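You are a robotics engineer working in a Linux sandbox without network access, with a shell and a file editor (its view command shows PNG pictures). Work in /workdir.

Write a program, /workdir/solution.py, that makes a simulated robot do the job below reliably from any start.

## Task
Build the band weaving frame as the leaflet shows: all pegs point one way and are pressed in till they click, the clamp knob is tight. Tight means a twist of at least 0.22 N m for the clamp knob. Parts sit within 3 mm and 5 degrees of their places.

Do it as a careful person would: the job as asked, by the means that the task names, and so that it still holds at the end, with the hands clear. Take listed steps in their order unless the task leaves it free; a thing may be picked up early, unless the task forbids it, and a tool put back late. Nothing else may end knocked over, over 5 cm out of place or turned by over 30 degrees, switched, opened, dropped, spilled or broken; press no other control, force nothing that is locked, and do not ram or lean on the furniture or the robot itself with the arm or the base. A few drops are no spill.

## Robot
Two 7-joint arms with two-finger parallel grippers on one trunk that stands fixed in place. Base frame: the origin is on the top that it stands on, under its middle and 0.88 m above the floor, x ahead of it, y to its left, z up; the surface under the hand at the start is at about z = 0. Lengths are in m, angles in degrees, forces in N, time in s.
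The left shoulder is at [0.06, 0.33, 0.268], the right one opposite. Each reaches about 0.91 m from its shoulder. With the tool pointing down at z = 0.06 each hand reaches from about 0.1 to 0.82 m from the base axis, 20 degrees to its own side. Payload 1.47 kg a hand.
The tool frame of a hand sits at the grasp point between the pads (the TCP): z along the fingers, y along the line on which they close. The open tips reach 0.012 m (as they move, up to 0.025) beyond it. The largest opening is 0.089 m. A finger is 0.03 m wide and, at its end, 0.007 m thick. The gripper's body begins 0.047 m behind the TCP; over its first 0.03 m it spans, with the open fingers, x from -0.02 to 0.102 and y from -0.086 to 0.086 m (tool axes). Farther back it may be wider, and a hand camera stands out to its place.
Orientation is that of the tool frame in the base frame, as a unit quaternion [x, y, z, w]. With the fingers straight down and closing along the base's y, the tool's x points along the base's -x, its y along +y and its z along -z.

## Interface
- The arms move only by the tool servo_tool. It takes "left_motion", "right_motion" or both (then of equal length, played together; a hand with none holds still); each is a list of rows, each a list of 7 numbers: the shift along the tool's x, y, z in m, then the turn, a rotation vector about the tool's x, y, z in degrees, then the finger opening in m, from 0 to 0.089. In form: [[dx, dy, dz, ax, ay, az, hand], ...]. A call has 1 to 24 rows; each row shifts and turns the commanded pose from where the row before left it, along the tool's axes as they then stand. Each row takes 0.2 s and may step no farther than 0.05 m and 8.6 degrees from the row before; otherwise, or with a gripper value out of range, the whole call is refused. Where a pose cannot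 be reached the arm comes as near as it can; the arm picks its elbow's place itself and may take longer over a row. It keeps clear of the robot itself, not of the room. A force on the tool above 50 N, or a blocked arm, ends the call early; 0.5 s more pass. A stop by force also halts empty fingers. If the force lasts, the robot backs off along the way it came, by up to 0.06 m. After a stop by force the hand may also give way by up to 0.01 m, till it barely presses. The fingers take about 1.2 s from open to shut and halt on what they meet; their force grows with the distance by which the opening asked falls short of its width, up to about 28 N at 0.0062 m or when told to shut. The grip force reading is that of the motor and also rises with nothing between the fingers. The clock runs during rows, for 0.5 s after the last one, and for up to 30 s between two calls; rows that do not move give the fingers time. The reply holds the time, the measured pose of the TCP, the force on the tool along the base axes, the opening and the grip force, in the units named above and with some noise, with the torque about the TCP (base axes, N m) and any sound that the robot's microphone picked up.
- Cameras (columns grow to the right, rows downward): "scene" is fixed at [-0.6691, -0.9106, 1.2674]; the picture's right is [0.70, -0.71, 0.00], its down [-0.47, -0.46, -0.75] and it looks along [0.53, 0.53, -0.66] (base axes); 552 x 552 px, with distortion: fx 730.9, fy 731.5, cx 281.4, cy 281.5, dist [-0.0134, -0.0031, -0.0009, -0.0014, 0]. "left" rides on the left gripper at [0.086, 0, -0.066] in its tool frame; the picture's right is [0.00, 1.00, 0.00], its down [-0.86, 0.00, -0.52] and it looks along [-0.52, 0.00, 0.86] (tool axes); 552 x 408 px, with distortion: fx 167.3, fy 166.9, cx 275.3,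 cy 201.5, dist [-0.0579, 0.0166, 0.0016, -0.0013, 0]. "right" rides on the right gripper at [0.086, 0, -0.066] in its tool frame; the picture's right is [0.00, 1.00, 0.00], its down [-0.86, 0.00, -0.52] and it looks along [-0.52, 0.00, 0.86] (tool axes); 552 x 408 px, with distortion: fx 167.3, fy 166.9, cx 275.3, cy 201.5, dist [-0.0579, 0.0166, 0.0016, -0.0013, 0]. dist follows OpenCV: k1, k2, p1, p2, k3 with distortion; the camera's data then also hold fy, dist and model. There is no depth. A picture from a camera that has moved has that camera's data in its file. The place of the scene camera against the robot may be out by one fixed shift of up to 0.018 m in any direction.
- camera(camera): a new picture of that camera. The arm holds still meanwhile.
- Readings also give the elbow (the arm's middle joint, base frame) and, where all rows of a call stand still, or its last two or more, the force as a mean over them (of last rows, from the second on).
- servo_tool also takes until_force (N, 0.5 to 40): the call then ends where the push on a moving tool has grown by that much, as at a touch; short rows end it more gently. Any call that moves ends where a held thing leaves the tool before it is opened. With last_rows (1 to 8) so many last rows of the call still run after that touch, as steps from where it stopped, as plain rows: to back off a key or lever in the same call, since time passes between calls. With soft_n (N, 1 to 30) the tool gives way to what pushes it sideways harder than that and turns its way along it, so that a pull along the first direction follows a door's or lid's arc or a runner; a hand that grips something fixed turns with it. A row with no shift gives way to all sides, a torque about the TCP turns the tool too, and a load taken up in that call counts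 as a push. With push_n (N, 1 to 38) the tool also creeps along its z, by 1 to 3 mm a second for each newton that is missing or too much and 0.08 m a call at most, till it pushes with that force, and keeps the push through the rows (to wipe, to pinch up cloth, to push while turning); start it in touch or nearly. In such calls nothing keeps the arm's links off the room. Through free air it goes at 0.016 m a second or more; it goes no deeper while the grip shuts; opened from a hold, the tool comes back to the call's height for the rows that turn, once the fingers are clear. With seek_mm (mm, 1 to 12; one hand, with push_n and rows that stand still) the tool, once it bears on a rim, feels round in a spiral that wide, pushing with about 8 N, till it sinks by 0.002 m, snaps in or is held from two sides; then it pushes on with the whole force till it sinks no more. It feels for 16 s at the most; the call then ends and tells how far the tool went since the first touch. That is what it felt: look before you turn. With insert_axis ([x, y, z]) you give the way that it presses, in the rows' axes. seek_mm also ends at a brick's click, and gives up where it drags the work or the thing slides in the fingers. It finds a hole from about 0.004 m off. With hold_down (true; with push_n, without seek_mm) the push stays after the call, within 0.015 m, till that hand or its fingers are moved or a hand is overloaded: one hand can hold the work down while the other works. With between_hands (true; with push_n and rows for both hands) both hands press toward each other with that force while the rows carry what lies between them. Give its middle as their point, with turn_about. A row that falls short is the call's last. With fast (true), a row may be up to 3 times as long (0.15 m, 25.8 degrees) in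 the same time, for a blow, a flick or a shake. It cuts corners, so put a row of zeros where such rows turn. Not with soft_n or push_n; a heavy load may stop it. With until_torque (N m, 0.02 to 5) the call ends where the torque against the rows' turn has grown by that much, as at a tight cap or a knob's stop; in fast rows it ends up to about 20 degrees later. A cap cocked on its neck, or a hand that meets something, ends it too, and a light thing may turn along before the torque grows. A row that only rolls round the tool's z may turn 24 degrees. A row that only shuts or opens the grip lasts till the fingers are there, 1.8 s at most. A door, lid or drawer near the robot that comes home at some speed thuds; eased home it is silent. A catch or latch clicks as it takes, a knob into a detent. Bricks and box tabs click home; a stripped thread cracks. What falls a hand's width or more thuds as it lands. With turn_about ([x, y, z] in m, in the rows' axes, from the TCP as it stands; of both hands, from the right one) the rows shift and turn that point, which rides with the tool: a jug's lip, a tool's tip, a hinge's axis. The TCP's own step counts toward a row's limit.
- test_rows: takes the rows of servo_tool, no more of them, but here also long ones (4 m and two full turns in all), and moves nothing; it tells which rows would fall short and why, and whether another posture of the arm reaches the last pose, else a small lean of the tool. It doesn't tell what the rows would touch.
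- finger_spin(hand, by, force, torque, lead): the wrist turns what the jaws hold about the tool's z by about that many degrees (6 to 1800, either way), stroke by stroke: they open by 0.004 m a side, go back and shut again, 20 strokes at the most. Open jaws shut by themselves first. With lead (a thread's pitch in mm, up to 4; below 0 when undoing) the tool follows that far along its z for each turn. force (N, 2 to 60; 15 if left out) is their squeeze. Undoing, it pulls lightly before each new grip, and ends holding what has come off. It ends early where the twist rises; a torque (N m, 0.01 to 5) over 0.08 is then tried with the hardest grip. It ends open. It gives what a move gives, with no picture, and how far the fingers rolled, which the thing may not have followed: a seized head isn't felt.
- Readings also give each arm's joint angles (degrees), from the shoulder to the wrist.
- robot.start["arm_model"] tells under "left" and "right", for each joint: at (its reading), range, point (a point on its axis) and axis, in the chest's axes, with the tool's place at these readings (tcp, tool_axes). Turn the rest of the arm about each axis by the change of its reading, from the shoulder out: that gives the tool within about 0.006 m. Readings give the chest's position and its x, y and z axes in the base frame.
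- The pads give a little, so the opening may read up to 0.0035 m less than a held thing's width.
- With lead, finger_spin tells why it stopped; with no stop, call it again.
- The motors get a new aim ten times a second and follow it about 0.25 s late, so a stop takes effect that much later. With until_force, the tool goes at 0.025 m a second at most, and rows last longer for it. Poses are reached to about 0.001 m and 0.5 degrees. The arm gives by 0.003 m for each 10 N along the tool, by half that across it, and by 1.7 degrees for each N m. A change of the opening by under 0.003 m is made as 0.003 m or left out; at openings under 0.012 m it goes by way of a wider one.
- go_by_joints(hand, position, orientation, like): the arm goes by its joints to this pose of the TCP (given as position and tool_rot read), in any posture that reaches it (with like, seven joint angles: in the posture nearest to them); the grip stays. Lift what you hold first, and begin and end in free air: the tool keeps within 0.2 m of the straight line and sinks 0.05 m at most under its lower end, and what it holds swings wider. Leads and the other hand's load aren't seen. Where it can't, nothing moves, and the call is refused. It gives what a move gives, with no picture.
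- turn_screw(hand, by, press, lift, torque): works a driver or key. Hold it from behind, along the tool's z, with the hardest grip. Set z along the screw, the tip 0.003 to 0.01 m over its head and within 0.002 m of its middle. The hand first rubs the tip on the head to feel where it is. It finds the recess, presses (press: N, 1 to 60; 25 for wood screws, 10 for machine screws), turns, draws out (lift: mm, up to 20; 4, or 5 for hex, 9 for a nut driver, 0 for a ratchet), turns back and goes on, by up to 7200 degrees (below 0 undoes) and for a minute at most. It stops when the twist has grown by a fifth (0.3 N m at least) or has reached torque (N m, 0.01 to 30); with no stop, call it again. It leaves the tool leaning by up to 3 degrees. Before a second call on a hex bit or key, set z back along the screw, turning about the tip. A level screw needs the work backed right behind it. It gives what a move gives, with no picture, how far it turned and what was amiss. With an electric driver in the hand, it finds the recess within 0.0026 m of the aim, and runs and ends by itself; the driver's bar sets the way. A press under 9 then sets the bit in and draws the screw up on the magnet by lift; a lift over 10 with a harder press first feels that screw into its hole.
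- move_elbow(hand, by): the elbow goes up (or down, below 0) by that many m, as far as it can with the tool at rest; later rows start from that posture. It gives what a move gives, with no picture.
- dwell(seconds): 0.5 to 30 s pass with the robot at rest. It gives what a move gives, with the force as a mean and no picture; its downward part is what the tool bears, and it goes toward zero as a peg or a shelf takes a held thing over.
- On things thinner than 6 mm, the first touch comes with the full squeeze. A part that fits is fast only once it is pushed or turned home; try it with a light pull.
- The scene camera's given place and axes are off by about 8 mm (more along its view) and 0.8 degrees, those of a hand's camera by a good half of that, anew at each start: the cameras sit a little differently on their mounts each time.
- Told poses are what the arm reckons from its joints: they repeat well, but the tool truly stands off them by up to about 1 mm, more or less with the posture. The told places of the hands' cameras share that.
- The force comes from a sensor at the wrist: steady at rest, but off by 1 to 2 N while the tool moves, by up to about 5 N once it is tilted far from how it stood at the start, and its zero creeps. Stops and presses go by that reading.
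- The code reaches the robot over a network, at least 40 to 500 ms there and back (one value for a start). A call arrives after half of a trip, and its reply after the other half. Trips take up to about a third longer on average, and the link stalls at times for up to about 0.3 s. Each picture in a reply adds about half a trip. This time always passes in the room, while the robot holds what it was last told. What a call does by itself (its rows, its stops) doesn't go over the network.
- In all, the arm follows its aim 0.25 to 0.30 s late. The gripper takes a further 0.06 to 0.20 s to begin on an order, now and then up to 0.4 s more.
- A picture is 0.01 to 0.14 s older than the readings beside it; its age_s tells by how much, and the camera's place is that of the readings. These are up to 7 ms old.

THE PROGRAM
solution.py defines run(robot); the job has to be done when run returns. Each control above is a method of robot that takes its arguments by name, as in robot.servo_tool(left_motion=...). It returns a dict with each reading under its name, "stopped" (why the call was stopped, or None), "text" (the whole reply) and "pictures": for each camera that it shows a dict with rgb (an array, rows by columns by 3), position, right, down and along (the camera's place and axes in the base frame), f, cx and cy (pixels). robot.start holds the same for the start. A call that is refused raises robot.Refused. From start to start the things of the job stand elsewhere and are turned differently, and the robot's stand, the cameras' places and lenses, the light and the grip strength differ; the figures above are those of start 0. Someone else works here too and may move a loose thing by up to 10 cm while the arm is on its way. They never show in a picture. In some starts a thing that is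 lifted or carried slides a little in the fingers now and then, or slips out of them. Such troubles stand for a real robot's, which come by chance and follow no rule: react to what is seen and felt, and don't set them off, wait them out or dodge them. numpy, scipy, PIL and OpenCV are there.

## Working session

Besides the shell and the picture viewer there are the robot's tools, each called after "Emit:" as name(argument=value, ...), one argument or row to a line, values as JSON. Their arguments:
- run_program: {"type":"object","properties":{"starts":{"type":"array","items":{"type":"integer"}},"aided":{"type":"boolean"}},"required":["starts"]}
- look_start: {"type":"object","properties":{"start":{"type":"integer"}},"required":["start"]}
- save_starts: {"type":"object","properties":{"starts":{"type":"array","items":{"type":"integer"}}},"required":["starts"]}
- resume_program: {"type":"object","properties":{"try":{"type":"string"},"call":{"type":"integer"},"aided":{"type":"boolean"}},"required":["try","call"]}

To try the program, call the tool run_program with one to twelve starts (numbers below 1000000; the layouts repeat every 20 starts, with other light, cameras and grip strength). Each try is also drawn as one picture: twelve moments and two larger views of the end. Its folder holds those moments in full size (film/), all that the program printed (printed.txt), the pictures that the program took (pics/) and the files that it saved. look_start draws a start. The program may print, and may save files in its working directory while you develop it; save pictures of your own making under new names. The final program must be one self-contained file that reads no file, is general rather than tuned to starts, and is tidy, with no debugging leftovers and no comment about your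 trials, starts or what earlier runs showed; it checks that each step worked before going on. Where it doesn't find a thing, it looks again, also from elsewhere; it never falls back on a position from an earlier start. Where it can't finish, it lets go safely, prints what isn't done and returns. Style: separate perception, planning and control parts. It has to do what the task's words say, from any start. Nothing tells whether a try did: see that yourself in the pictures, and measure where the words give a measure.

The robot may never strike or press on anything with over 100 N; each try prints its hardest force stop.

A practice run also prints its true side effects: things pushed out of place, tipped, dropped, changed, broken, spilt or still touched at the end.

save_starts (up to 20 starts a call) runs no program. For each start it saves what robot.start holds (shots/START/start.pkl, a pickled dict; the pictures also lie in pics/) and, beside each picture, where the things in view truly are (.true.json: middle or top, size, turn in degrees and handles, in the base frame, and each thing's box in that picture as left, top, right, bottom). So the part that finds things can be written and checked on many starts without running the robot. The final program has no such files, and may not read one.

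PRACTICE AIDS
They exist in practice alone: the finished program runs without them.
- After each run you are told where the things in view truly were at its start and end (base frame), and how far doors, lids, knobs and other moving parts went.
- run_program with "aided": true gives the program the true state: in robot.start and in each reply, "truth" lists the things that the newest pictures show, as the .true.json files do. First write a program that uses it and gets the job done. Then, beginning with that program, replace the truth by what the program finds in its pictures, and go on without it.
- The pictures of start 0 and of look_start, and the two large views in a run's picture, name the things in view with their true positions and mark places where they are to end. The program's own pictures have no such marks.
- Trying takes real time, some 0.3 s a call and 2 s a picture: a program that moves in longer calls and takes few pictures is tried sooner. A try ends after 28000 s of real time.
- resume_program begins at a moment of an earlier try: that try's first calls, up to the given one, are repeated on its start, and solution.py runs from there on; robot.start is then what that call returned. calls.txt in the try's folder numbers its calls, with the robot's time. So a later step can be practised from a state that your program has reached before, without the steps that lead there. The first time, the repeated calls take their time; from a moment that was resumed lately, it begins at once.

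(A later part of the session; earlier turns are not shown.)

```bash
cd /workdir && cat src/55_handling.py src/60_control.py
```

```text
@dataclass(eq=False)
class Grip:
    """The tool's pose in a part's frame, the width held and the opening to come with."""
    pose: np.ndarray
    width: float
    opening: float
    cost: float = 0.0


def pinch(point, heading, lean, width, below, ahead=0.0):
    """The tool's pose with the finger tips' lowest corner so far below a point, and their
    middle so far from it toward the heading."""
    tip = apply(shift(point) @ turn('z', heading), (ahead, 0, 0.015 * abs(np.sin(np.radians(lean))) - below))
    return shift(tip) @ aim(heading, lean) @ shift(0, 0, -finger_reach(width))


def post_grips(shape):
    length = shape.high[2]
    for rest, (width, half) in zip(shape.rests, ((.036, .01), (.02, .018)) * 2):
        holds = [(length - 0.04, -90, lean, 0) for lean in (-45, -55, -62)]
        holds += [(0.65 * length, heading, lean, 0.1) for heading, lean in ((-90, -25), (-90, -36), (90, 20), (90, 29))]
        holds += [(length / 2, heading, lean, 0.3) for heading in (-90, 90) for lean in (0, -25, 25)]
        for station, heading, lean, cost in holds:
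            pose = inverse(rest) @ pinch((0, station, 0), heading, lean, width, half - 0.002)
            yield Grip(pose, width, width + 0.016, cost)


def peg_grips():
    for lean in (0, 6):
        yield Grip(pinch((0, -0.051, 0), -90, lean, .016, .013), .016, .032, 0.5)
    for heading, lean in product((-90, 90), (0, -12, 12, -25, 25, -35, 35)):
        yield Grip(pinch((0, -0.005, 0), heading, lean, .016, .014), .016, .032, 0.2 + abs(lean) / 200)
    for station, heading, lean in ((-.03, -90, 0), (-.03, -90, 6), (0, 90, 0), (0, -90, -20), (0, 90, 20)):
        yield Grip(pinch((0, station, 0), heading, lean, .016, .0068), .016, .032, 0.5)


def disc_grips(height, width, depths):
    for (below, cost), lean in product(depths, (0, 15, 25, 33, -25)):
        if below > 0.02 * abs(np.sin(np.radians(lean))):
            pose = pinch((0, 0, height), 0, lean, width, below, -0.014 * np.sin(np.radians(lean)))
            yield Grip(pose, width, width + 0.016, cost + abs(lean) / 150)


GRIPS = {
    BASE: [Grip(pinch((0, RAIL_Y, RAIL_TOP), heading, lean, .038, .022), .038, .064, abs(lean) / 100)
           for heading in (0, 180) for lean in (0, -15, 15)],
    BLOCK: [Grip(pinch((0, 0, BLOCK_HEIGHT), heading, lean, .036, below), .036, .05, abs(lean) / 100 + cost)
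            for below, cost in ((.02, 0), (.013, 0.4)) for heading in (-90, 90) for lean in (0, -15, 15, -28, 28)],
    WASHER: list(disc_grips(.0015, .0255, ((.0092, 0), (.0009, 0.5)))),
    KNOB: list(disc_grips(.0135, .034, ((.0115, 0),))),
    **dict.fromkeys(PEGS, list(peg_grips())),
    **{shape: list(post_grips(shape)) for shape in POSTS.values()}}


def same_turns(shape):
    """The turns that leave a part as it is, each with a cost for using it."""
    if shape in (WASHER, KNOB):
        return [(turn('z', yaw), 0) for yaw in range(0, 360, 30)]
    if shape in PEGS:
        return [(turn('y', roll), abs(roll) / 60) for roll in (0, -12, 12, -24, 24)]
    return [(np.eye(4), 0)]


@dataclass(eq=False)
class Seat:
    """Where a part is to go: a pose on an anchor, or in the room.

    The part comes from the way given, in the anchor's axes. It meets the seat's rim at the
    entry's distance, and the hand slides it in till it is short of the seat by so much.
    """
    offset: np.ndarray
    anchor: Thing = None
    entry: float = 0.015
    short: float = 0.0
    way: tuple = (0, 0, 1)
    cost: float = 0.0

    @property
    def pose(self):
        return self.offset if self.anchor is None else self.anchor.pose @ self.offset

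    @property
    def outward(self):
        return np.array(self.way, float) if self.anchor is None else self.anchor.pose[:3, :3] @ self.way

    @property
    def across(self):
        return np.linalg.svd(self.outward[None])[2][1:]

    @property
    def needs_backing(self):
        return self.way[2] == 0

    @property
    def back(self):
        """The post's face behind a peg's seat, as a pose whose y points away from it."""
        return self.anchor.pose @ shift(0, POST_FACE, self.offset[2, 3])


def outlook(target, heading, lean, distance):
    """The pose of a hand whose camera looks at a target from that distance."""
    return shift(target) @ aim(heading, lean) @ shift(-CAMERA_PLACE - distance * CAMERA_SIGHT)


class Planner:
    """Chooses arms, grips and places, with the arm that does not work at its rest."""

    def __init__(self, room):
        self.room = room
        self.rests = {limb: replace_posture(limb, REST, WIDEST).balls() for limb in room.limbs.values()}
        self.backing_costs = {}

    def reachable(self, limb, courses, touched=(), without=()):
        return workable(self.room, limb, courses, touched, without, self.rests[self.room.other(limb)])

    def picks(self, limb, thing, grips):
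        """Ways to take a thing where it lies."""
        courses = []
        for grip, (twin, cost) in product(grips, same_turns(thing.shape)):
            tool = thing.pose @ twin @ grip.pose
            if tool[2, 2] < -0.42 and abs(tool[2, 1]) < 0.43 and self.room.hand_gap(
                    tool[None], grip.width, touched=[thing])[0] >= 0:
                poses = [shift(0, 0, rise) @ tool for rise in (0.08, 0.03, 0.015, 0)]
                courses.append(Course(poses, grip.opening, grip.cost + cost, None, thing, grip, twin))
        return self.reachable(limb, courses, touched=[thing])

    def placings(self, limb, thing, grips, seat):
        """Ways to bring a thing to a seat."""
        courses = []
        for grip, (twin, cost) in product(grips, same_turns(thing.shape)):
            tool = seat.pose @ twin @ grip.pose
            if tool[2, 2] < -0.3:
                lead = seat.entry + 0.018
                poses = [shift(seat.outward * out) @ tool for out in (lead, (lead + seat.short) / 2, seat.short)]
                load = load_balls(thing.shape, grip.pose) - (0, 0, 0, 0.002)
                courses.append(Course(poses, grip.opening, seat.cost + cost, load, thing, grip, twin, seat))
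        return self.reachable(limb, courses, [seat.anchor], [thing])

    def pushes(self, limb, face, touched, partner):
        """Ways to set shut finger tips on an upright face, given as a pose whose y points away from it."""
        courses, tips = [], finger_balls(0.0)
        for heading, lean, roll in product(range(0, 181, 30), (30, 45, 60, 75), range(0, 360, 90)):
            hand = aim(heading, lean) @ turn('z', roll)
            centres = apply(hand, tips[:, :3])
            depth = centres[:, 1] - tips[:, 3]
            if tips[depth < depth.min() + 0.004, 2].min() < finger_reach(0.0) - 0.022:
                continue
            touch = centres[depth < depth.min() + 0.0015].mean(0)
            tool = face @ shift(-touch[0], -depth.min(), -touch[2]) @ hand
            poses = [shift(face[:3, 1] * out) @ tool for out in (0.035, 0.003)]
            courses.append(Course(poses, 0.0, abs(heading - 90) / 120 + (75 - lean) / 120))
        return workable(self.room, limb, courses, touched, partner=partner)

    def backings(self, course):
        """Ways for the other hand to bear the post against a course that presses a peg in."""
        return self.pushes(self.room.other(course.limb), course.seat.back, [course.seat.anchor], course.swept())

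    def backing_cost(self, course):
        """What a course costs more for the other hand's part in it."""
        if course.seat.needs_backing and course not in self.backing_costs:
            self.backing_costs[course] = min([np.inf] + [max(0, way.cost - 1.3) for way in self.backings(course)])
        return self.backing_costs.get(course, 0.0)

    def ends(self, thing, seat):
        return {limb: self.placings(limb, thing, GRIPS[thing.shape], seat) for limb in self.room.limbs.values()}

    def best_pick(self, things, ends):
        """The pick that leads most cheaply to one of the placings, and that cost."""
        pairs = [(pick.cost + placing.cost, pick, placing) for thing in things for limb, placings in ends.items()
                 for pick in self.picks(limb, thing, dict.fromkeys(placing.grip for placing in placings))
                 for placing in placings if placing.grip is pick.grip]
        best, least = None, np.inf
        for cost, pick, placing in sorted(pairs, key=lambda pair: pair[0]):
            if cost < least and cost + self.backing_cost(placing) < least:
                best, least = pick, cost + self.backing_cost(placing)
        return best, least

    def moving_cost(self, thing, seat):
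        return self.best_pick([thing], self.ends(thing, seat))[1]

    def free_places(self, thing):
        """Where a thing can be laid down: in an empty cradle, or on the bare table."""
        shape, room = thing.shape, self.room
        others = [other for other in room.standing() if not other.rides_on(thing)]
        places = [Seat(shift(cradle), tray, 0.012) for tray in room.of_shape(TRAY) for cradle in CRADLES
                  if shape in PEGS and not overlaps(Thing(shape, tray.pose @ shift(cradle)), others)]
        spots = grid(np.arange(0.18, 0.41, 0.03), np.arange(-0.5, 0.5, 0.03),
                     [0] if shape in (WASHER, KNOB) else range(0, 360, 30))
        poses = np.array([shape.lying(shape.rests[0], *spot) for spot in spots])
        gaps = room.gap(spread(poses, shape.balls), shape.balls[:, 3], others, floor=False)
        costs = 0.5 + 30 * (0.04 - gaps) + 2 * np.hypot(spots[:, 0] - 0.32, (spots[:, 1] - thing.middle[1]) / 2)
        return places + [Seat(poses[k], cost=costs[k]) for k in np.argsort(costs) if gaps[k] > 0.016][:400]

    def stopovers(self, thing, ends):
        """Free places for a thing from which a pick leads to one of the placings."""
        for place in self.free_places(thing) if any(ends.values()) else []:
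            with thing.supposed_at(place.pose):
                onward = self.best_pick([thing], ends)[1]
            if onward < np.inf:
                yield replace(place, cost=place.cost + onward)

    def places_for(self, thing, planned, seat):
        """Where to take a held thing, in the order of liking."""
        yield from dict.fromkeys((planned, seat))
        if thing.shape is BASE:
            yield from self.work_places(thing)
        else:
            yield from islice(self.stopovers(thing, self.ends(thing, seat)), 30)
        yield from self.free_places(thing)[:60]

    def first_pick(self, things, seat):
        """The pick to begin with and where to take the thing: to the seat if that goes well,
        else to a stopover."""
        ends = self.ends(things[0], seat)
        best, least = self.best_pick(things, ends)
        place = seat
        if least > 3.0 + seat.cost and things[0].shape is not BASE:
            for thing in things:
                for stopover in islice(self.stopovers(thing, ends), 10 if best else 60):
                    pick, cost = self.best_pick([thing], self.ends(thing, stopover))
                    if cost < least:
                        best, least, place = pick, cost, stopover
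                    if least < 4.0 and place is not seat:
                        return best, place
        if best is None:
            raise Trouble(f'no hand can bring the {things[0].shape.name} to its place')
        return best, place

    def onward(self, thing, grip, places):
        """The way to the first of the places that a thing can reach in this grip."""
        for place in places:
            for course in self.placings(thing.carrier, thing, [grip], place):
                if self.backing_cost(course) < np.inf:
                    return course
        raise Trouble(f'there is no place for the {thing.shape.name} in this grip')

    def strokes(self, knob):
        """A course down onto the knob and round with it, as far as there is room."""
        grip = GRIPS[KNOB][0]
        for sweep in (240, 180, 120, 60):
            courses = []
            for yaw in range(0, 360, 15):
                tool = knob.pose @ turn('z', yaw) @ grip.pose
                poses = [shift(0, 0, 0.05) @ tool] + [tool @ turn('z', roll) for roll in range(0, sweep + 1, 15)]
                gap = self.room.hand_gap(np.array(poses), grip.opening, touched=self.room.things).min()
                courses.append(Course(poses, grip.opening, 100 * max(0, 0.012 - gap), None, knob, grip))
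            found = [course for limb in self.room.limbs.values() for course in self.reachable(limb, courses, [knob])]
            if found and (min(course.cost for course in found) < 1.2 or sweep == 60):
                return min(found, key=lambda course: course.cost), sweep
        raise Trouble('no hand has room to turn the knob')

    def outlooks(self, limb, target, aims):
        """Ways to look at a target, from (heading, lean, distance) in the order of liking."""
        found = self.reachable(limb, [Course([outlook(target, *way)], WIDEST, 0.1 * k) for k, way in enumerate(aims)])
        return [replace(course, cost=course.cost + 8 * gap_between(*course.poses)) for course in found]

    def side_views(self, course):
        """Ways for the other hand to look along the closing line of a course's fingers at its seat."""
        seat, shape, worker = course.seat, course.thing.shape, course.swept()
        lead = shift(seat.outward * (seat.entry + 0.012)) @ seat.pose
        tip, tail = apply(lead, [(0, PEG_END, 0), (0, -PEG_END, 0)] if shape in PEGS else [(0, 0, 0), shape.middle])
        marks, closing = np.array([tip, tail, tip - seat.outward * 0.011]), course.poses[-1][:3, 1]
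        hands, courses = [aim(*way) for way in product(range(0, 360, 30), (0, 25, 50))], []
        for side, rise, distance in product(range(0, 360, 18), (20, 35, 50, 65), (0.16, 0.22, 0.29)):
            toward = (turn('z', heading_of(closing) + side) @ turn('y', -rise))[:3, 0]
            eye = tip + distance * toward
            enter, leave = ball_passage(marks[:, None] - worker[:, :3], (eye - marks)[:, None], worker[:, 3])
            hidden = (np.maximum(enter, 0) < np.minimum(leave, 1)).any(1)
            for thing in self.room.standing():
                if thing.rides_on(seat.anchor.carrier or seat.anchor):
                    back = inverse(thing.pose)
                    hidden |= thing.shape.hides(apply(back, marks), apply(back, eye), 0.0)
            cost = hidden @ (2, 0.5, 0.5) + 3 * (1 - abs(toward @ closing)) + 6 * distance
            for hand in hands:
                x, y, z = -toward @ hand[:3, :3]
                if -0.6 * z < x < 0.12 * z and abs(y) < 0.55:
                    courses.append(Course([shift(eye) @ hand @ shift(-CAMERA_PLACE)], WIDEST, cost + abs(y) / 2))
        courses.sort(key=lambda way: way.cost)
        found = []
        for first in range(0, len(courses), 200):
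            if not found or found[0].cost > courses[first].cost + 0.3:
                found += workable(self.room, self.room.other(course.limb), courses[first:first + 200],
                                  partner=worker + (0, 0, 0, 0.01))
                found = sorted((way for way in found if gap_between(*way.poses) < 0.01), key=lambda way: way.cost)
        return found

    def work_places(self, base):
        """Free places for the base at which both arms work well: the pegs' heads toward the far
        side, the posts toward the robot."""
        others = [other for other in self.room.standing() if not other.rides_on(base)]
        spots = grid(np.arange(0.27, 0.335, 0.01), np.arange(-0.2, 0.15, 0.01), np.arange(85, 116, 5))
        poses = np.array([flat(x, y, 0, yaw) for x, y, yaw in spots])
        sole = np.vstack([grid(spaced(-.16, .16, .008), (-.065, .065), (.004, .022, .04)),
                          grid((-.16, .16), spaced(-.065, .065, .008), (.004, .022, .04)),
                          grid(spaced(-.14, .14, .02), spaced(-.05, .05, .02), [.012])])
        gaps = self.room.gap(spread(poses, sole), 0.0, others, floor=False)
        costs = (np.abs(spots - (0.31, 0.08, 100)) / (0.05, 0.12, 25)).sum(1) + 120 * np.maximum(0, 0.022 - gaps)
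        return [Seat(poses[k], cost=costs[k]) for k in np.argsort(costs) if gaps[k] > 0.008][:60:3]

    def work_place(self, base):
        """The best of these for bringing the base there and the posts into it; None if that is where it stands."""
        short, tall = (self.room.of_shape(shape)[0] for shape in POSTS.values())
        seats = [Seat(seat, base, MORTISE_DEPTH) for seat in POST_SEAT.values()]
        best, least = None, np.inf
        for place in self.work_places(base):
            if place.cost + 1.2 > least:
                break
            there = gap_between(place.pose, base.pose) < 0.012 and angle_between(place.pose, base.pose) < 5
            cost = place.cost - 0.3 if there else self.moving_cost(base, place)
            with base.supposed_at(base.pose if there else place.pose):
                cost += min(3.5, self.moving_cost(short, seats[0]))
                with short.supposed_at(seats[0].pose):
                    cost += min(3.5, self.moving_cost(tall, seats[1]))
            if cost < least:
                best, least = None if there else place, cost
        return best


# ======================================================================================
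# Control: moving the arms
# ======================================================================================

class Arm(Limb):
    """An arm with its newest readings and the opening last asked of its fingers."""

    def __init__(self, start, hand):
        super().__init__(Chain(start, hand), None, None, None)
        self.read(start)
        self.opening = self.width

    def read(self, reply):
        hand = self.hand
        self.joints = np.array(reply[f'{hand}_joint angles'], float)
        self.width = float(np.clip(reply[f'{hand}_width'], 0, WIDEST))
        self.pose = shift(reply[f'{hand}_position'])
        self.pose[:3, :3] = Rotation.from_quat(reply[f'{hand}_tool_rot']).as_matrix()
        self.force = np.array(reply.get(f'{hand}_mean force', reply[f'{hand}_ft_force']), float)
        self.torque = np.array(reply[f'{hand}_wrist_torque'], float)

    def row(self, move=(0, 0, 0), twist=(0, 0, 0)):
        return [float(value) for value in (*move, *twist, self.opening)]

    def row_along(self, move):
        """A row that shifts the hand by a vector in the base's axes."""
        return self.row(self.pose[:3, :3].T @ move)

    def rows_to(self, goal, step, turn_step=6.0):
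        count = int(max(gap_between(self.pose, goal) / step, angle_between(self.pose, goal) / turn_step)) + 1
        poses = [blend(self.pose, goal, k / count) for k in range(count + 1)]
        return [self.row(a[:3, :3].T @ (b[:3, 3] - a[:3, 3]), np.degrees(turn_between(a, b)))
                for a, b in zip(poses, poses[1:])]


class Control:
    """Moves the arms and keeps the room's picture of them up to date."""

    def __init__(self, robot):
        self.robot = robot
        self.arms = {hand: Arm(robot.start, hand) for hand in HANDS}
        self.room = Room(self.arms)
        self.rng = np.random.default_rng(0)
        self.stopped, self.heard, self.course = None, '', None

    def call(self, name, **arguments):
        reply = getattr(self.robot, name)(**arguments)
        for arm in self.arms.values():
            arm.read(reply)
        self.stopped = reply['stopped']
        self.heard += ' '.join(text for text in reply['text'].split('\n') if text.startswith('heard'))
        for arm in self.arms.values():
            held = self.room.held_by(arm)
            if held is not None and (arm.width < 0.008 or f'({arm.hand} hand): the held thing left' in str(self.stopped)):
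                self.room.lose(held)
                raise Trouble(f'the {held.shape.name} slipped out of the {arm.hand} hand')
        return reply

    def picture(self, arm):
        return self.robot.camera(camera=arm.hand)['pictures'][arm.hand]

    def servo(self, motions, **options):
        """Plays rows, given by arm; True if they all ran."""
        length = max(map(len, motions.values()))
        motions = {f'{arm.hand}_motion': rows + [arm.row()] * (length - len(rows))
                   for arm, rows in motions.items()}
        for first in range(0, length, 24):
            try:
                self.call('servo_tool', **{name: rows[first:first + 24] for name, rows in motions.items()}, **options)
            except self.robot.Refused as refusal:
                raise Trouble(f'a move was refused: {refusal}') from None
            if self.stopped:
                return False
        return True

    def rest(self, arm):
        self.servo({arm: [arm.row()] * 3})

    def fingers(self, arm, opening):
        if abs(opening - arm.opening) > 0.002:
            arm.opening = opening
            self.rest(arm)

    def move(self, arm, goal, within=0.003, step=0.012):
        """Straight to a pose through free air."""
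        for _ in range(4):
            if gap_between(arm.pose, goal) < within and angle_between(arm.pose, goal) < 0.25 + 300 * within:
                return
            share = 0.6 if gap_between(arm.pose, goal) < 0.0025 else 1.0
            if not self.servo({arm: arm.rows_to(blend(arm.pose, goal, share), step) + [arm.row()]}):
                raise Trouble(f'the {arm.hand} hand was stopped: {self.stopped}')
        if gap_between(arm.pose, goal) > within + 0.002:
            raise Trouble(f'the {arm.hand} hand does not get to its pose')

    def feel(self, arm, goal, force, step=0.003):
        """Straight toward a pose till it is there or the hand bears on something with about that force."""
        way = unit(place_of(goal) - place_of(arm.pose))
        free, borne = arm.force, 0.0
        for _ in range(4):
            before = arm.pose
            if self.servo({arm: arm.rows_to(goal, step) + [arm.row()]}, until_force=float(force - borne)):
                return
            self.rest(arm)
            borne = max(0.0, (free - arm.force) @ way)
            if borne > 0.6 * force or gap_between(before, arm.pose) < 0.0008:
                return

    def withdraw(self, arm):
        """Gently out into free air, unless the hand is there."""
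        goal = way_out(self.room, arm)
        if goal is not None:
            self.feel(arm, goal, 15, 0.005)

    def park(self, arm):
        if abs(arm.joints - REST).max() > 15:
            self.withdraw(arm)
            self.travel(arm, REST)

    def approach(self, course, alone=True):
        """To the hover pose of a course, with the fingers ready and the other arm out of the way."""
        arm, room, self.course = course.limb, self.room, course
        if alone:
            try:
                self.park(room.other(arm))
            except NoWay:
                self.park(arm)
                self.park(room.other(arm))
        self.withdraw(arm)
        empty = room.held_by(arm) is None
        if empty and room.hand_gap(arm.pose[None], course.width)[0] > 0.008:
            self.fingers(arm, course.width)
        self.travel(arm, course.joints[0])
        if empty:
            self.fingers(arm, course.width)

    def approach_any(self, courses):
        """Beside the other arm as it stands, to the first of the courses that there is a way to."""
        for course in courses[:4]:
            try:
                self.approach(course, alone=False)
                return course
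            except NoWay:
                continue
        return None

    def travel(self, arm, goal):
        """By the joints to a posture, round everything that is known."""
        barred = []
        for _ in range(8):
            finder = Pathfinder(self.room, arm, goal, self.rng, barred)
            for posture in finder.find():
                refused = self.swing(arm, posture, 35 if finder.margin == WIDE_MARGIN else 22)
                if refused is not None:
                    break
            else:
                return
            barred.append((arm.joints + refused) / 2)
        raise NoWay(f'the {arm.hand} arm is refused its way')

    def swing(self, arm, goal, stride):
        """Along a straight line of the joints; gives the posture that was refused, if any."""
        start = arm.joints
        arm.trail = [posture for posture in arm.trail if abs(posture - start).max() > 4][-20:] + [start]
        count = int(abs((goal - start) * (1, 1, 1, 1, 1, 1, 0.6)).max() / stride) + 1
        for posture in np.linspace(start, goal, count + 1)[1:]:
            pose = arm.chain.pose(posture)
            try:
                self.call('go_by_joints', hand=arm.hand, position=pose[:3, 3].tolist(), like=posture.tolist(),
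                          orientation=Rotation.from_matrix(pose[:3, :3]).as_quat().tolist())
            except self.robot.Refused:
                return posture
            if self.stopped:
                raise Trouble(f'the {arm.hand} arm was stopped: {self.stopped}')
        return None
```

```bash
cd /workdir && cat src/65_scout.py src/68_fitter.py
```

```text
# ======================================================================================
# Control: looking about
# ======================================================================================

BENCH = (0.1, 0.45, -0.6, 0.65)
BEHIND_THE_BENCH = (0.35, 0.7, -0.45, 0.45)
STOCK = {BASE: 1, LEAFLET: 1, TRAY: 1, POSTS['tall post']: 1, POSTS['short post']: 1,
         BLOCK: 1, DARK_PEG: 1, WARP_PEG: 6, KNOB: 1, WASHER: 1}
LARGE = list(STOCK)[:5]


def aims_about(heading, lean, distance):
    """An aim, and others like it for where an arm cannot take that one."""
    return [(heading + aside, lean * share, distance * farther) for farther in (1, 1.2)
            for aside in (0, 18, -18, 40, -40) for share in (1, 0.5)]


class Scout:
    """Takes the hand cameras where they are needed, and keeps track of where things are."""

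    def __init__(self, control, planner):
        self.control, self.planner, self.room = control, planner, control.room
        self.mounts = {arm: Mount(np.eye(4)) for arm in control.arms.values()}
        self.calibrated = False

    def look(self, arm):
        picture = self.control.picture(arm)
        return View(picture, self.mounts[arm], arm, self.room.limbs)

    def look_at(self, target, aim_wanted, arms=None):
        """A list with one view of the target, or an empty one if no free hand can take it."""
        courses = [course for arm in arms or self.mounts if self.room.held_by(arm) is None
                   for course in self.planner.outlooks(arm, target, aims_about(*aim_wanted))]
        if not courses:
            return []
        course = min(courses, key=lambda way: way.cost + abs(way.joints[0] - way.limb.joints)[:4].max() / 300)
        self.control.approach(course)
        return [self.look(course.limb)]

    def overview(self, heading=0):
        views = [view for y in (-0.36, -0.05) for view in self.look_at((0.27, y, 0), (heading, -11, 0.43))]
        views += self.look_at((0.48, 0.05, 0.1), (heading / 3, -40, 0.42))
        return views + [view for y in (0.18, 0.48) for view in self.look_at((0.27, y, 0), (heading, -11, 0.43))]

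    def calibrate(self, views):
        """Looks at the base from all round and learns from it how the cameras truly sit."""
        base, = self.room.of_shape(BASE)
        self.room.clutter.carve(views, self.room.things)
        close = [view for arm in self.mounts for wanted in ((-75, -11, .21), (0, 20, .24), (0, -30, .2), (75, -11, .21))
                 for view in self.look_at(base.middle * (1, 1, 0.6), wanted, [arm])]
        for mount in self.mounts.values():
            mount.offset = np.eye(4)
        fit(close, [base], [play_of(base, (.01, .01, .001, .2, .2, 3)), *self.mount_plays()],
            (12, 9, 7, 5, 4, 3, 2, 1.5, 1.5))
        if min([0.0] * (len(close) < 5) + [evidence(base, [view], [base]).agreement for view in close]) < 0.5:
            raise Trouble('the pictures of the base do not agree')
        return close

    def mount_plays(self):
        return [(mount, None, MOUNT_PLAY) for mount in self.mounts.values()]

    def survey(self):
        """Finds every loose thing anew: from high up, then from near, then all over the bench."""
        room = self.room
        views = self.overview()
        for heading in (60, -60):
            if self.take_stock([BASE], views):
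                views += self.overview(heading)
        if not room.of_shape(BASE) and self.take_stock([BASE], views):
            raise Trouble('the base is not to be seen')
        seen = []
        if not self.calibrated:
            views += self.calibrate(views)
            seen = [room.of_shape(BASE)[0].middle]
        self.take_stock(LARGE, views)
        for thing in room.lost + room.standing():
            spot = thing.middle * (1, 1, 0)
            if thing.carrier is None and thing.shape is not LEAFLET and all(
                    np.linalg.norm((spot - other)[:2]) > 0.15 for other in seen):
                seen.append(spot)
                views += self.look_at(spot, (0, -11, 0.25)) + self.look_at(spot, (-60 * np.sign(spot[1]), 15, 0.2))
        missing = self.take_stock(STOCK, views)
        last = room.lost[-1].middle if room.lost else np.array([0.28, 0.2, 0])
        for spot in sorted(grid((0.2, 0.37), np.arange(-0.45, 0.6, 0.2), [0]), key=lambda at: np.linalg.norm(at - last)):
            if set(missing) - {LEAFLET}:
                views += self.look_at(spot, (self.control.rng.uniform(-80, 80), -11, 0.23))
                missing = self.take_stock(missing, views, around=spot)
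        if not self.calibrated:
            plays = [play_of(thing, (.003, .003, .0003, .1, .1, 2)) for thing in room.things if thing.shape is not LEAFLET]
            fit(views, room.things, plays + self.mount_plays(), (3, 2, 1.5))
            room.clutter.carve(views, room.things)
            self.calibrated = True
        for shape in set(missing) - {LEAFLET}:
            raise Trouble(f'a {shape.name} is not to be seen')

    def take_stock(self, shapes, views, around=None):
        """Finds the things of these shapes where they were, or elsewhere; gives the shapes that lack some."""
        room = self.room
        for shape in shapes:
            for thing in room.of_shape(shape) if around is None else []:
                if thing.carrier is None and not self.confirm(thing, best_views(views, thing, 3)):
                    room.lose(thing)
            while len(room.of_shape(shape)) < STOCK[shape]:
                lost = [thing for thing in room.lost if thing.shape is shape]
                found = self.find(shape, views, [thing.middle for thing in lost] if around is None else [around],
                                  around is None)
                if found is None:
                    break
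                if lost:
                    room.lost.remove(lost[0])
                    lost[0].put(found.pose)
                room.things.append(lost[0] if lost else found)
        return [shape for shape in shapes if len(room.of_shape(shape)) < STOCK[shape]]

    def find(self, shape, views, spots, anywhere):
        """A thing of that shape: in a seat made for it, about the spots, or anywhere on the bench."""
        things = [thing for thing in self.room.standing() if not any(map(thing.rides_on, self.room.lost))]
        poses = [pose for pose in likely_poses(shape, things) if not overlaps(Thing(shape, pose), things)]
        found = best_fitting(shape, poses, views, things)
        windows = [(x - .14, x + .14, y - .14, y + .14) for x, y, _ in spots]
        windows += [BEHIND_THE_BENCH if shape is LEAFLET else BENCH] * anywhere
        for window in windows:
            found = found or search(shape, views, things, window, 3 if self.calibrated or shape is not BASE else 1)
        return found

    def confirm(self, thing, views):
        """Refits a loose thing; False, with the thing left as it was, unless the views bear it out."""
        things, was = self.room.standing(), thing.offset
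        if not self.calibrated and thing.shape is BASE:
            views = views[:1]
        if views and settle(thing, views, things).agreement > sure_of(thing.shape):
            seen = identify(thing, views, things)
            if seen.shape is thing.shape:
                thing.put(seen.pose)
                return True
        thing.offset = was
        return False

    def refit(self, anchor, views, plays=()):
        """Refits the frame or the tray that an anchor belongs to, together with the other plays."""
        things = self.room.things
        root = next(thing for thing in things if anchor.rides_on(thing) and thing.carrier is None)
        root.put(flat(*root.pose[:2, 3], 0, yaw_of(root.pose)))
        plays = [play_of(root, (.004, .004, .001, .15, .15, 2)), *plays]
        for name, seat in POST_SEAT.items():
            for post in self.room.of_shape(POSTS[name]):
                if post.carrier is root and all(post is not play[0] for play in plays):
                    post.offset = seat
                    plays.append(play_of(post, IN_ITS_MORTISE))
        fit(views, things, plays, (8, 6, 4, 3, 2, 1.5))
        seen = evidence(root, views, things)
        if seen.sought > 20 and seen.agreement < 0.5:
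            raise Trouble(f'the {root.shape.name} is not where it was')

    def watch(self, course):
        """Takes the other hand's camera to the side of a course; gives that arm, if it gets there."""
        way = self.control.approach_any(self.planner.side_views(course))
        return way and way.limb

    def sight(self, course, watcher):
        """Places a held part, and what it goes to, by the holding hand's camera and the watcher's."""
        thing, views, things = course.thing, [self.look(course.limb)], self.room.things
        was, plays = thing.offset, [play_of(thing, IN_THE_FINGERS)]
        if watcher is not None:
            views.append(self.look(watcher))
            views[1].mount = Mount(views[1].mount.offset)
            plays.append((views[1].mount, None, BETWEEN_THE_ARMS))
        if course.seat.anchor is None:
            fit(views, things, plays)
        else:
            self.refit(course.seat.anchor, views, plays)
        best, seen = thing.offset, evidence(thing, views, things)
        if seen.found < 0.85 * seen.sought:
            most = seen.weight + 4
            for across, along, tilt in product((-0.008, 0, 0.008), (0, 0.008), range(-30, 31, 10)):
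                thing.offset = shift(across, 0, along) @ turn('y', tilt) @ was
                fit(views, things, plays[:1])
                seen = evidence(thing, views, things)
                if seen.agreement > SURE and seen.weight > most:
                    best, most = thing.offset, seen.weight
        thing.offset = best

    def in_place(self, thing, arms=()):
        """Whether a part is seen to sit on the frame as it is meant to; looks from more sides while in doubt."""
        seat, things = thing.offset, self.room.things
        views = [self.look(arm) for arm in arms]
        side = heading_of(-thing.carrier.pose[:3, 1])
        for heading in (None, side, side + 100, side - 100):
            if heading is not None:
                views += self.look_at(thing.middle, (heading, 20, 0.2))
            if views:
                self.refit(thing.carrier, views, [play_of(thing, ON_ITS_SEAT)])
                off, seen = thing.offset, evidence(thing, views, things)
                thing.offset = seat
                if seen.agreement > SURE and gap_between(off, seat) < 0.0025 and angle_between(off, seat) < 4:
                    return True
        return False


# ======================================================================================
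# Control: taking parts up and putting them in
# ======================================================================================

# Where to feel for a hole that is not found at once, across the way in.
PROBES = [0.00055 * np.sqrt(max(k - 1, 0)) * np.array([np.cos(2.4 * k), np.sin(2.4 * k)]) for k in range(22)]
BESIDE_THE_HOLE = np.array([0.007, 0])
LIGHT_PRESS, HARDEST_PRESS = 2.5, 41.0
KNOB_TWIST = 0.34


class Clamp:
    """Two hands that close in on a post from both sides, each keeping to its line, so that the
    loose frame feels next to nothing of the force between them."""

    def __init__(self, control, presser, holder, way):
        self.control, self.presser, self.holder, self.way = control, presser, holder, way
        self.inward = {presser: way, holder: -way}
        control.servo({arm: [arm.row()] * 3 for arm in self.inward})
        self.free = {arm: arm.force for arm in self.inward}
        self.lines = {arm: arm.pose for arm in self.inward}
        control.heard = ''

    @property
    def span(self):
        return (place_of(self.holder.pose) - place_of(self.presser.pose)) @ self.way

    @property
    def forces(self):
        return np.array([(self.free[arm] - arm.force) @ inward for arm, inward in self.inward.items()])

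    @property
    def clicked(self):
        return 'snap' in self.control.heard or 'click' in self.control.heard

    def astray(self, arm):
        """How far a hand is off its line."""
        off = place_of(arm.pose) - place_of(self.lines[arm])
        return off - self.way * (off @ self.way)

    def step(self, advances):
        rows = {}
        for (arm, inward), advance in zip(self.inward.items(), advances):
            load = arm.force - self.free[arm]
            aside = np.clip(0.0001 * (load - self.way * (load @ self.way)) - 0.4 * self.astray(arm), -0.001, 0.001)
            twist = 0.3 * np.degrees(turn_between(arm.pose, self.lines[arm]))
            rows[arm] = [arm.row(arm.pose[:3, :3].T @ (inward * advance + aside), twist)] + [arm.row()] * 2
        if not self.control.servo(rows):
            raise Trouble(f'the hands were stopped at the post: {self.control.stopped}')

    def close(self, force, travel):
        """Till both press with the force or there is a click; False if they come nearer by the
        travel, or get off their lines, before that."""
        least = self.span - travel
        for _ in range(70):
            forces = self.forces
            if self.clicked or forces.min() >= force or forces.max() >= force + 3:
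                return True
            if self.span < least or any(np.linalg.norm(self.astray(arm)) > 0.004 for arm in self.inward):
                break
            lead = forces - forces[::-1]
            self.step(np.clip(0.0012 + 0.00007 * forces.min() - 0.0011 * lead, -0.001, 0.0025))
        return False

    def ease(self):
        for _ in range(10):
            if self.forces.max() > 1.5:
                self.step(-0.0005 * np.clip(self.forces, 0, 10))


class Fitter:
    """The hands' work on the parts."""

    def __init__(self, control, planner, scout):
        self.control, self.planner, self.scout, self.room = control, planner, scout, control.room

    def pick(self, course):
        """Takes a thing up, after a last look at it."""
        control, arm, thing, grip = self.control, course.limb, course.thing, course.grip
        control.approach(course)
        control.move(arm, course.poses[1])
        if not self.scout.confirm(thing, [self.scout.look(arm)]):
            raise Trouble(f'the {thing.shape.name} is not where it was')
        goal = thing.pose @ course.twin @ grip.pose
        if gap_between(goal, course.poses[-1]) > 0.008 or angle_between(goal, course.poses[-1]) > 8:
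            raise Trouble(f'the {thing.shape.name} has shifted')
        control.move(arm, shift(0, 0, 0.04) @ goal, 0.001)
        control.feel(arm, goal, 6)
        if gap_between(arm.pose, goal) > 0.004:
            raise Trouble(f'the hand meets something on its way to the {thing.shape.name}')
        control.fingers(arm, 0.0)
        if not -0.0036 < arm.width - grip.width < 0.002:
            width = arm.width
            control.fingers(arm, grip.opening)
            raise Trouble(f'the fingers shut to {width * 1000:.0f} mm, which is not the {thing.shape.name}')
        miss = (inverse(arm.pose) @ goal)[:3, 3] * (1, 0, 1)
        thing.put(arm.pose @ shift(miss) @ inverse(grip.pose), arm)
        control.move(arm, shift(0, 0, 0.02) @ arm.pose, step=0.005)
        control.move(arm, course.poses[0])

    def grip_on(self, thing):
        width = thing.carrier.width
        return Grip(inverse(thing.offset), width, width + (0.026 if thing.shape is BASE else 0.016))

    def bring(self, things, seat):
        """Brings one of the things before the seat, by way of a stopover if need be; gives its course."""
        for _ in range(6):
            thing = next((thing for thing in things if isinstance(thing.carrier, Limb)), None)
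            place = seat
            if thing is None:
                pick, place = self.planner.first_pick(things, seat)
                self.pick(pick)
                thing = pick.thing
            course = self.planner.onward(thing, self.grip_on(thing), self.planner.places_for(thing, place, seat))
            self.control.approach(course)
            if self.line_up(course):
                if course.seat is seat:
                    return course
                self.lay_down(course)
                things = [thing]
        raise Trouble(f'the {things[0].shape.name} does not get to its place')

    def line_up(self, course):
        """Sets a held part right before its seat; False if it has slid so far that the course is void."""
        arm, seat = course.limb, course.seat
        watcher = None if seat.anchor is None or seat.anchor.shape is TRAY else self.scout.watch(course)
        for _ in range(3):
            self.scout.sight(course, watcher)
            planned, now = course.poses[-1], course.tool_at(seat.short)
            if gap_between(planned, now) > 0.008 or angle_between(planned, now) > 4:
                return False
            lead = course.tool_at(seat.entry + 0.012)
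            near = gap_between(arm.pose, lead) < 0.012 and angle_between(arm.pose, lead) < 2
            self.control.move(arm, lead, 0.001)
            if near:
                break
        return True

    def slide_in(self, course, force=6.0):
        """Feels a held part into its seat."""
        control, arm, seat = self.control, course.limb, course.seat
        for probe in PROBES:
            aside = shift(probe @ seat.across)
            control.move(arm, aside @ course.tool_at(seat.entry + 0.004), 0.001)
            control.feel(arm, aside @ course.tool_at(seat.short - 0.002), force, 0.002)
            if course.out < seat.short + 0.003:
                return
        control.move(arm, course.tool_at(seat.entry + 0.018))
        raise Trouble(f'the {course.thing.shape.name} does not go into its place')

    def let_go(self, course, fixed):
        """Opens the fingers on a part in its seat; a fixed one rides on its anchor from then on."""
        course.thing.put(course.seat.pose, course.seat.anchor if fixed else None)
        self.control.fingers(course.limb, course.grip.opening)
        self.control.withdraw(course.limb)

    def lay_down(self, course):
        self.slide_in(course)
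        self.let_go(course, fixed=False)

    def fit_part(self, thing, seat):
        course = self.bring([thing], seat)
        self.slide_in(course)
        self.let_go(course, fixed=True)
        return course.limb

    def fit_peg(self, pegs, seat):
        """Starts a peg in its hole and presses it home while the other hand bears the post."""
        control = self.control
        course = self.bring(pegs, seat)
        presser, holder = course.limb, self.set_against(self.planner.backings(course))
        clamp = Clamp(control, presser, holder, -seat.outward)
        try:
            self.start_peg(course, clamp)
            clamp.lines[presser] = presser.pose
            clamp.close(HARDEST_PRESS, TENON + 0.003)
            clamp.ease()
            course.thing.put(seat.pose, seat.anchor if clamp.clicked else None)
            control.fingers(presser, course.grip.opening)
        finally:
            control.withdraw(holder)
            with suppress(NoWay):
                control.park(holder)
            control.withdraw(presser)
        if not clamp.clicked:
            raise Trouble('the peg has not clicked')
        return course.thing, presser

    def start_peg(self, course, clamp):
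        """Touches the post beside the hole, then feels for where the peg goes in farther than that."""
        rim = None
        for probe in (BESIDE_THE_HOLE, *PROBES):
            clamp.lines[course.limb] = shift(probe @ course.seat.across) @ course.tool_at(TENON + 0.005)
            self.control.move(course.limb, clamp.lines[course.limb], 0.0012)
            met = clamp.close(LIGHT_PRESS, 0.016 if rim is None else clamp.span - rim + TENON)
            if rim is not None and clamp.span < rim - 0.0028:
                return
            if rim is None:
                rim = clamp.span
            clamp.step((-0.007, -0.002))
            if not met:
                break
        self.control.move(course.limb, course.tool_at(TENON + 0.018))
        raise Trouble(f'the {course.thing.shape.name} does not find its hole')

    def push_peg_home(self, peg, seat):
        """Presses on the head of a peg that sticks loosely in its hole."""
        head = peg.pose @ shift(0, -PEG_END, 0)
        head[:3, :3] = (seat.pose @ turn('z', 180))[:3, :3]
        ways = [way for arm in self.control.arms.values()
                for way in self.planner.pushes(arm, head, [peg], self.planner.rests[self.room.other(arm)])]
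        for way in sorted(ways, key=lambda way: way.cost)[:12]:
            course = replace(way, seat=seat)
            if self.planner.backing_cost(course) < np.inf:
                break
        else:
            raise Trouble('there is no room to press the peg home')
        self.control.park(self.room.other(course.limb))
        presser = self.set_against([course])
        holder = self.set_against(self.planner.backings(course))
        clamp = Clamp(self.control, presser, holder, -seat.outward)
        clamp.close(HARDEST_PRESS, TENON + 0.014)
        clamp.ease()
        if clamp.clicked:
            peg.put(seat.pose, seat.anchor)
        for arm in (holder, presser):
            self.control.withdraw(arm)
            with suppress(NoWay):
                self.control.park(holder)
        if not clamp.clicked:
            raise Trouble('the peg has not clicked')
        return peg, presser

    def set_against(self, courses):
        """Brings shut finger tips to the end of one of the courses, all but touching; gives their arm."""
        course = self.control.approach_any(courses)
        if course is None:
            raise Trouble('there is no room for a hand at the post')
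        self.control.move(course.limb, course.poses[1])
        self.control.feel(course.limb, course.poses[-1], 4, 0.003)
        return course.limb

    def tighten(self, knob):
        """Turns the knob down stroke by stroke till it twice withstands the twist."""
        control = self.control
        course, sweep = self.planner.strokes(knob)
        arm, was = course.limb, knob.pose
        control.approach(course)
        control.move(arm, course.poses[1])
        self.scout.refit(knob, [self.scout.look(arm)])
        first = knob.pose @ inverse(was) @ course.poses[2]
        control.feel(arm, first, 6)
        if gap_between(arm.pose, first) > 0.003:
            raise Trouble('the hand meets something on its way to the knob')
        withstood = 0
        for _ in range(4000 // sweep + 4):
            control.move(arm, first, 0.001)
            control.fingers(arm, 0.0)
            if abs(arm.width - course.grip.width) > 0.004:
                control.fingers(arm, course.width)
                raise Trouble('the knob is not between the fingers')
            roll = 4 if withstood else 12
            rows = [arm.row((0, 0, PITCH * roll / 360), (0, 0, roll))] * (sweep // roll)
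            ran = control.servo({arm: rows}, until_torque=KNOB_TWIST)
            turned = (np.degrees(turn_between(first, arm.pose)[2]) + 30) % 360 - 30
            control.fingers(arm, course.width)
            withstood = 0 if ran else withstood + 1
            if withstood >= 2 and turned < 20:
                control.withdraw(arm)
                return arm
            count = int(abs(turned) / 20) + 1
            control.servo({arm: [arm.row(twist=(0, 0, -turned / count))] * count})
        raise Trouble('the knob does not get tight')
```

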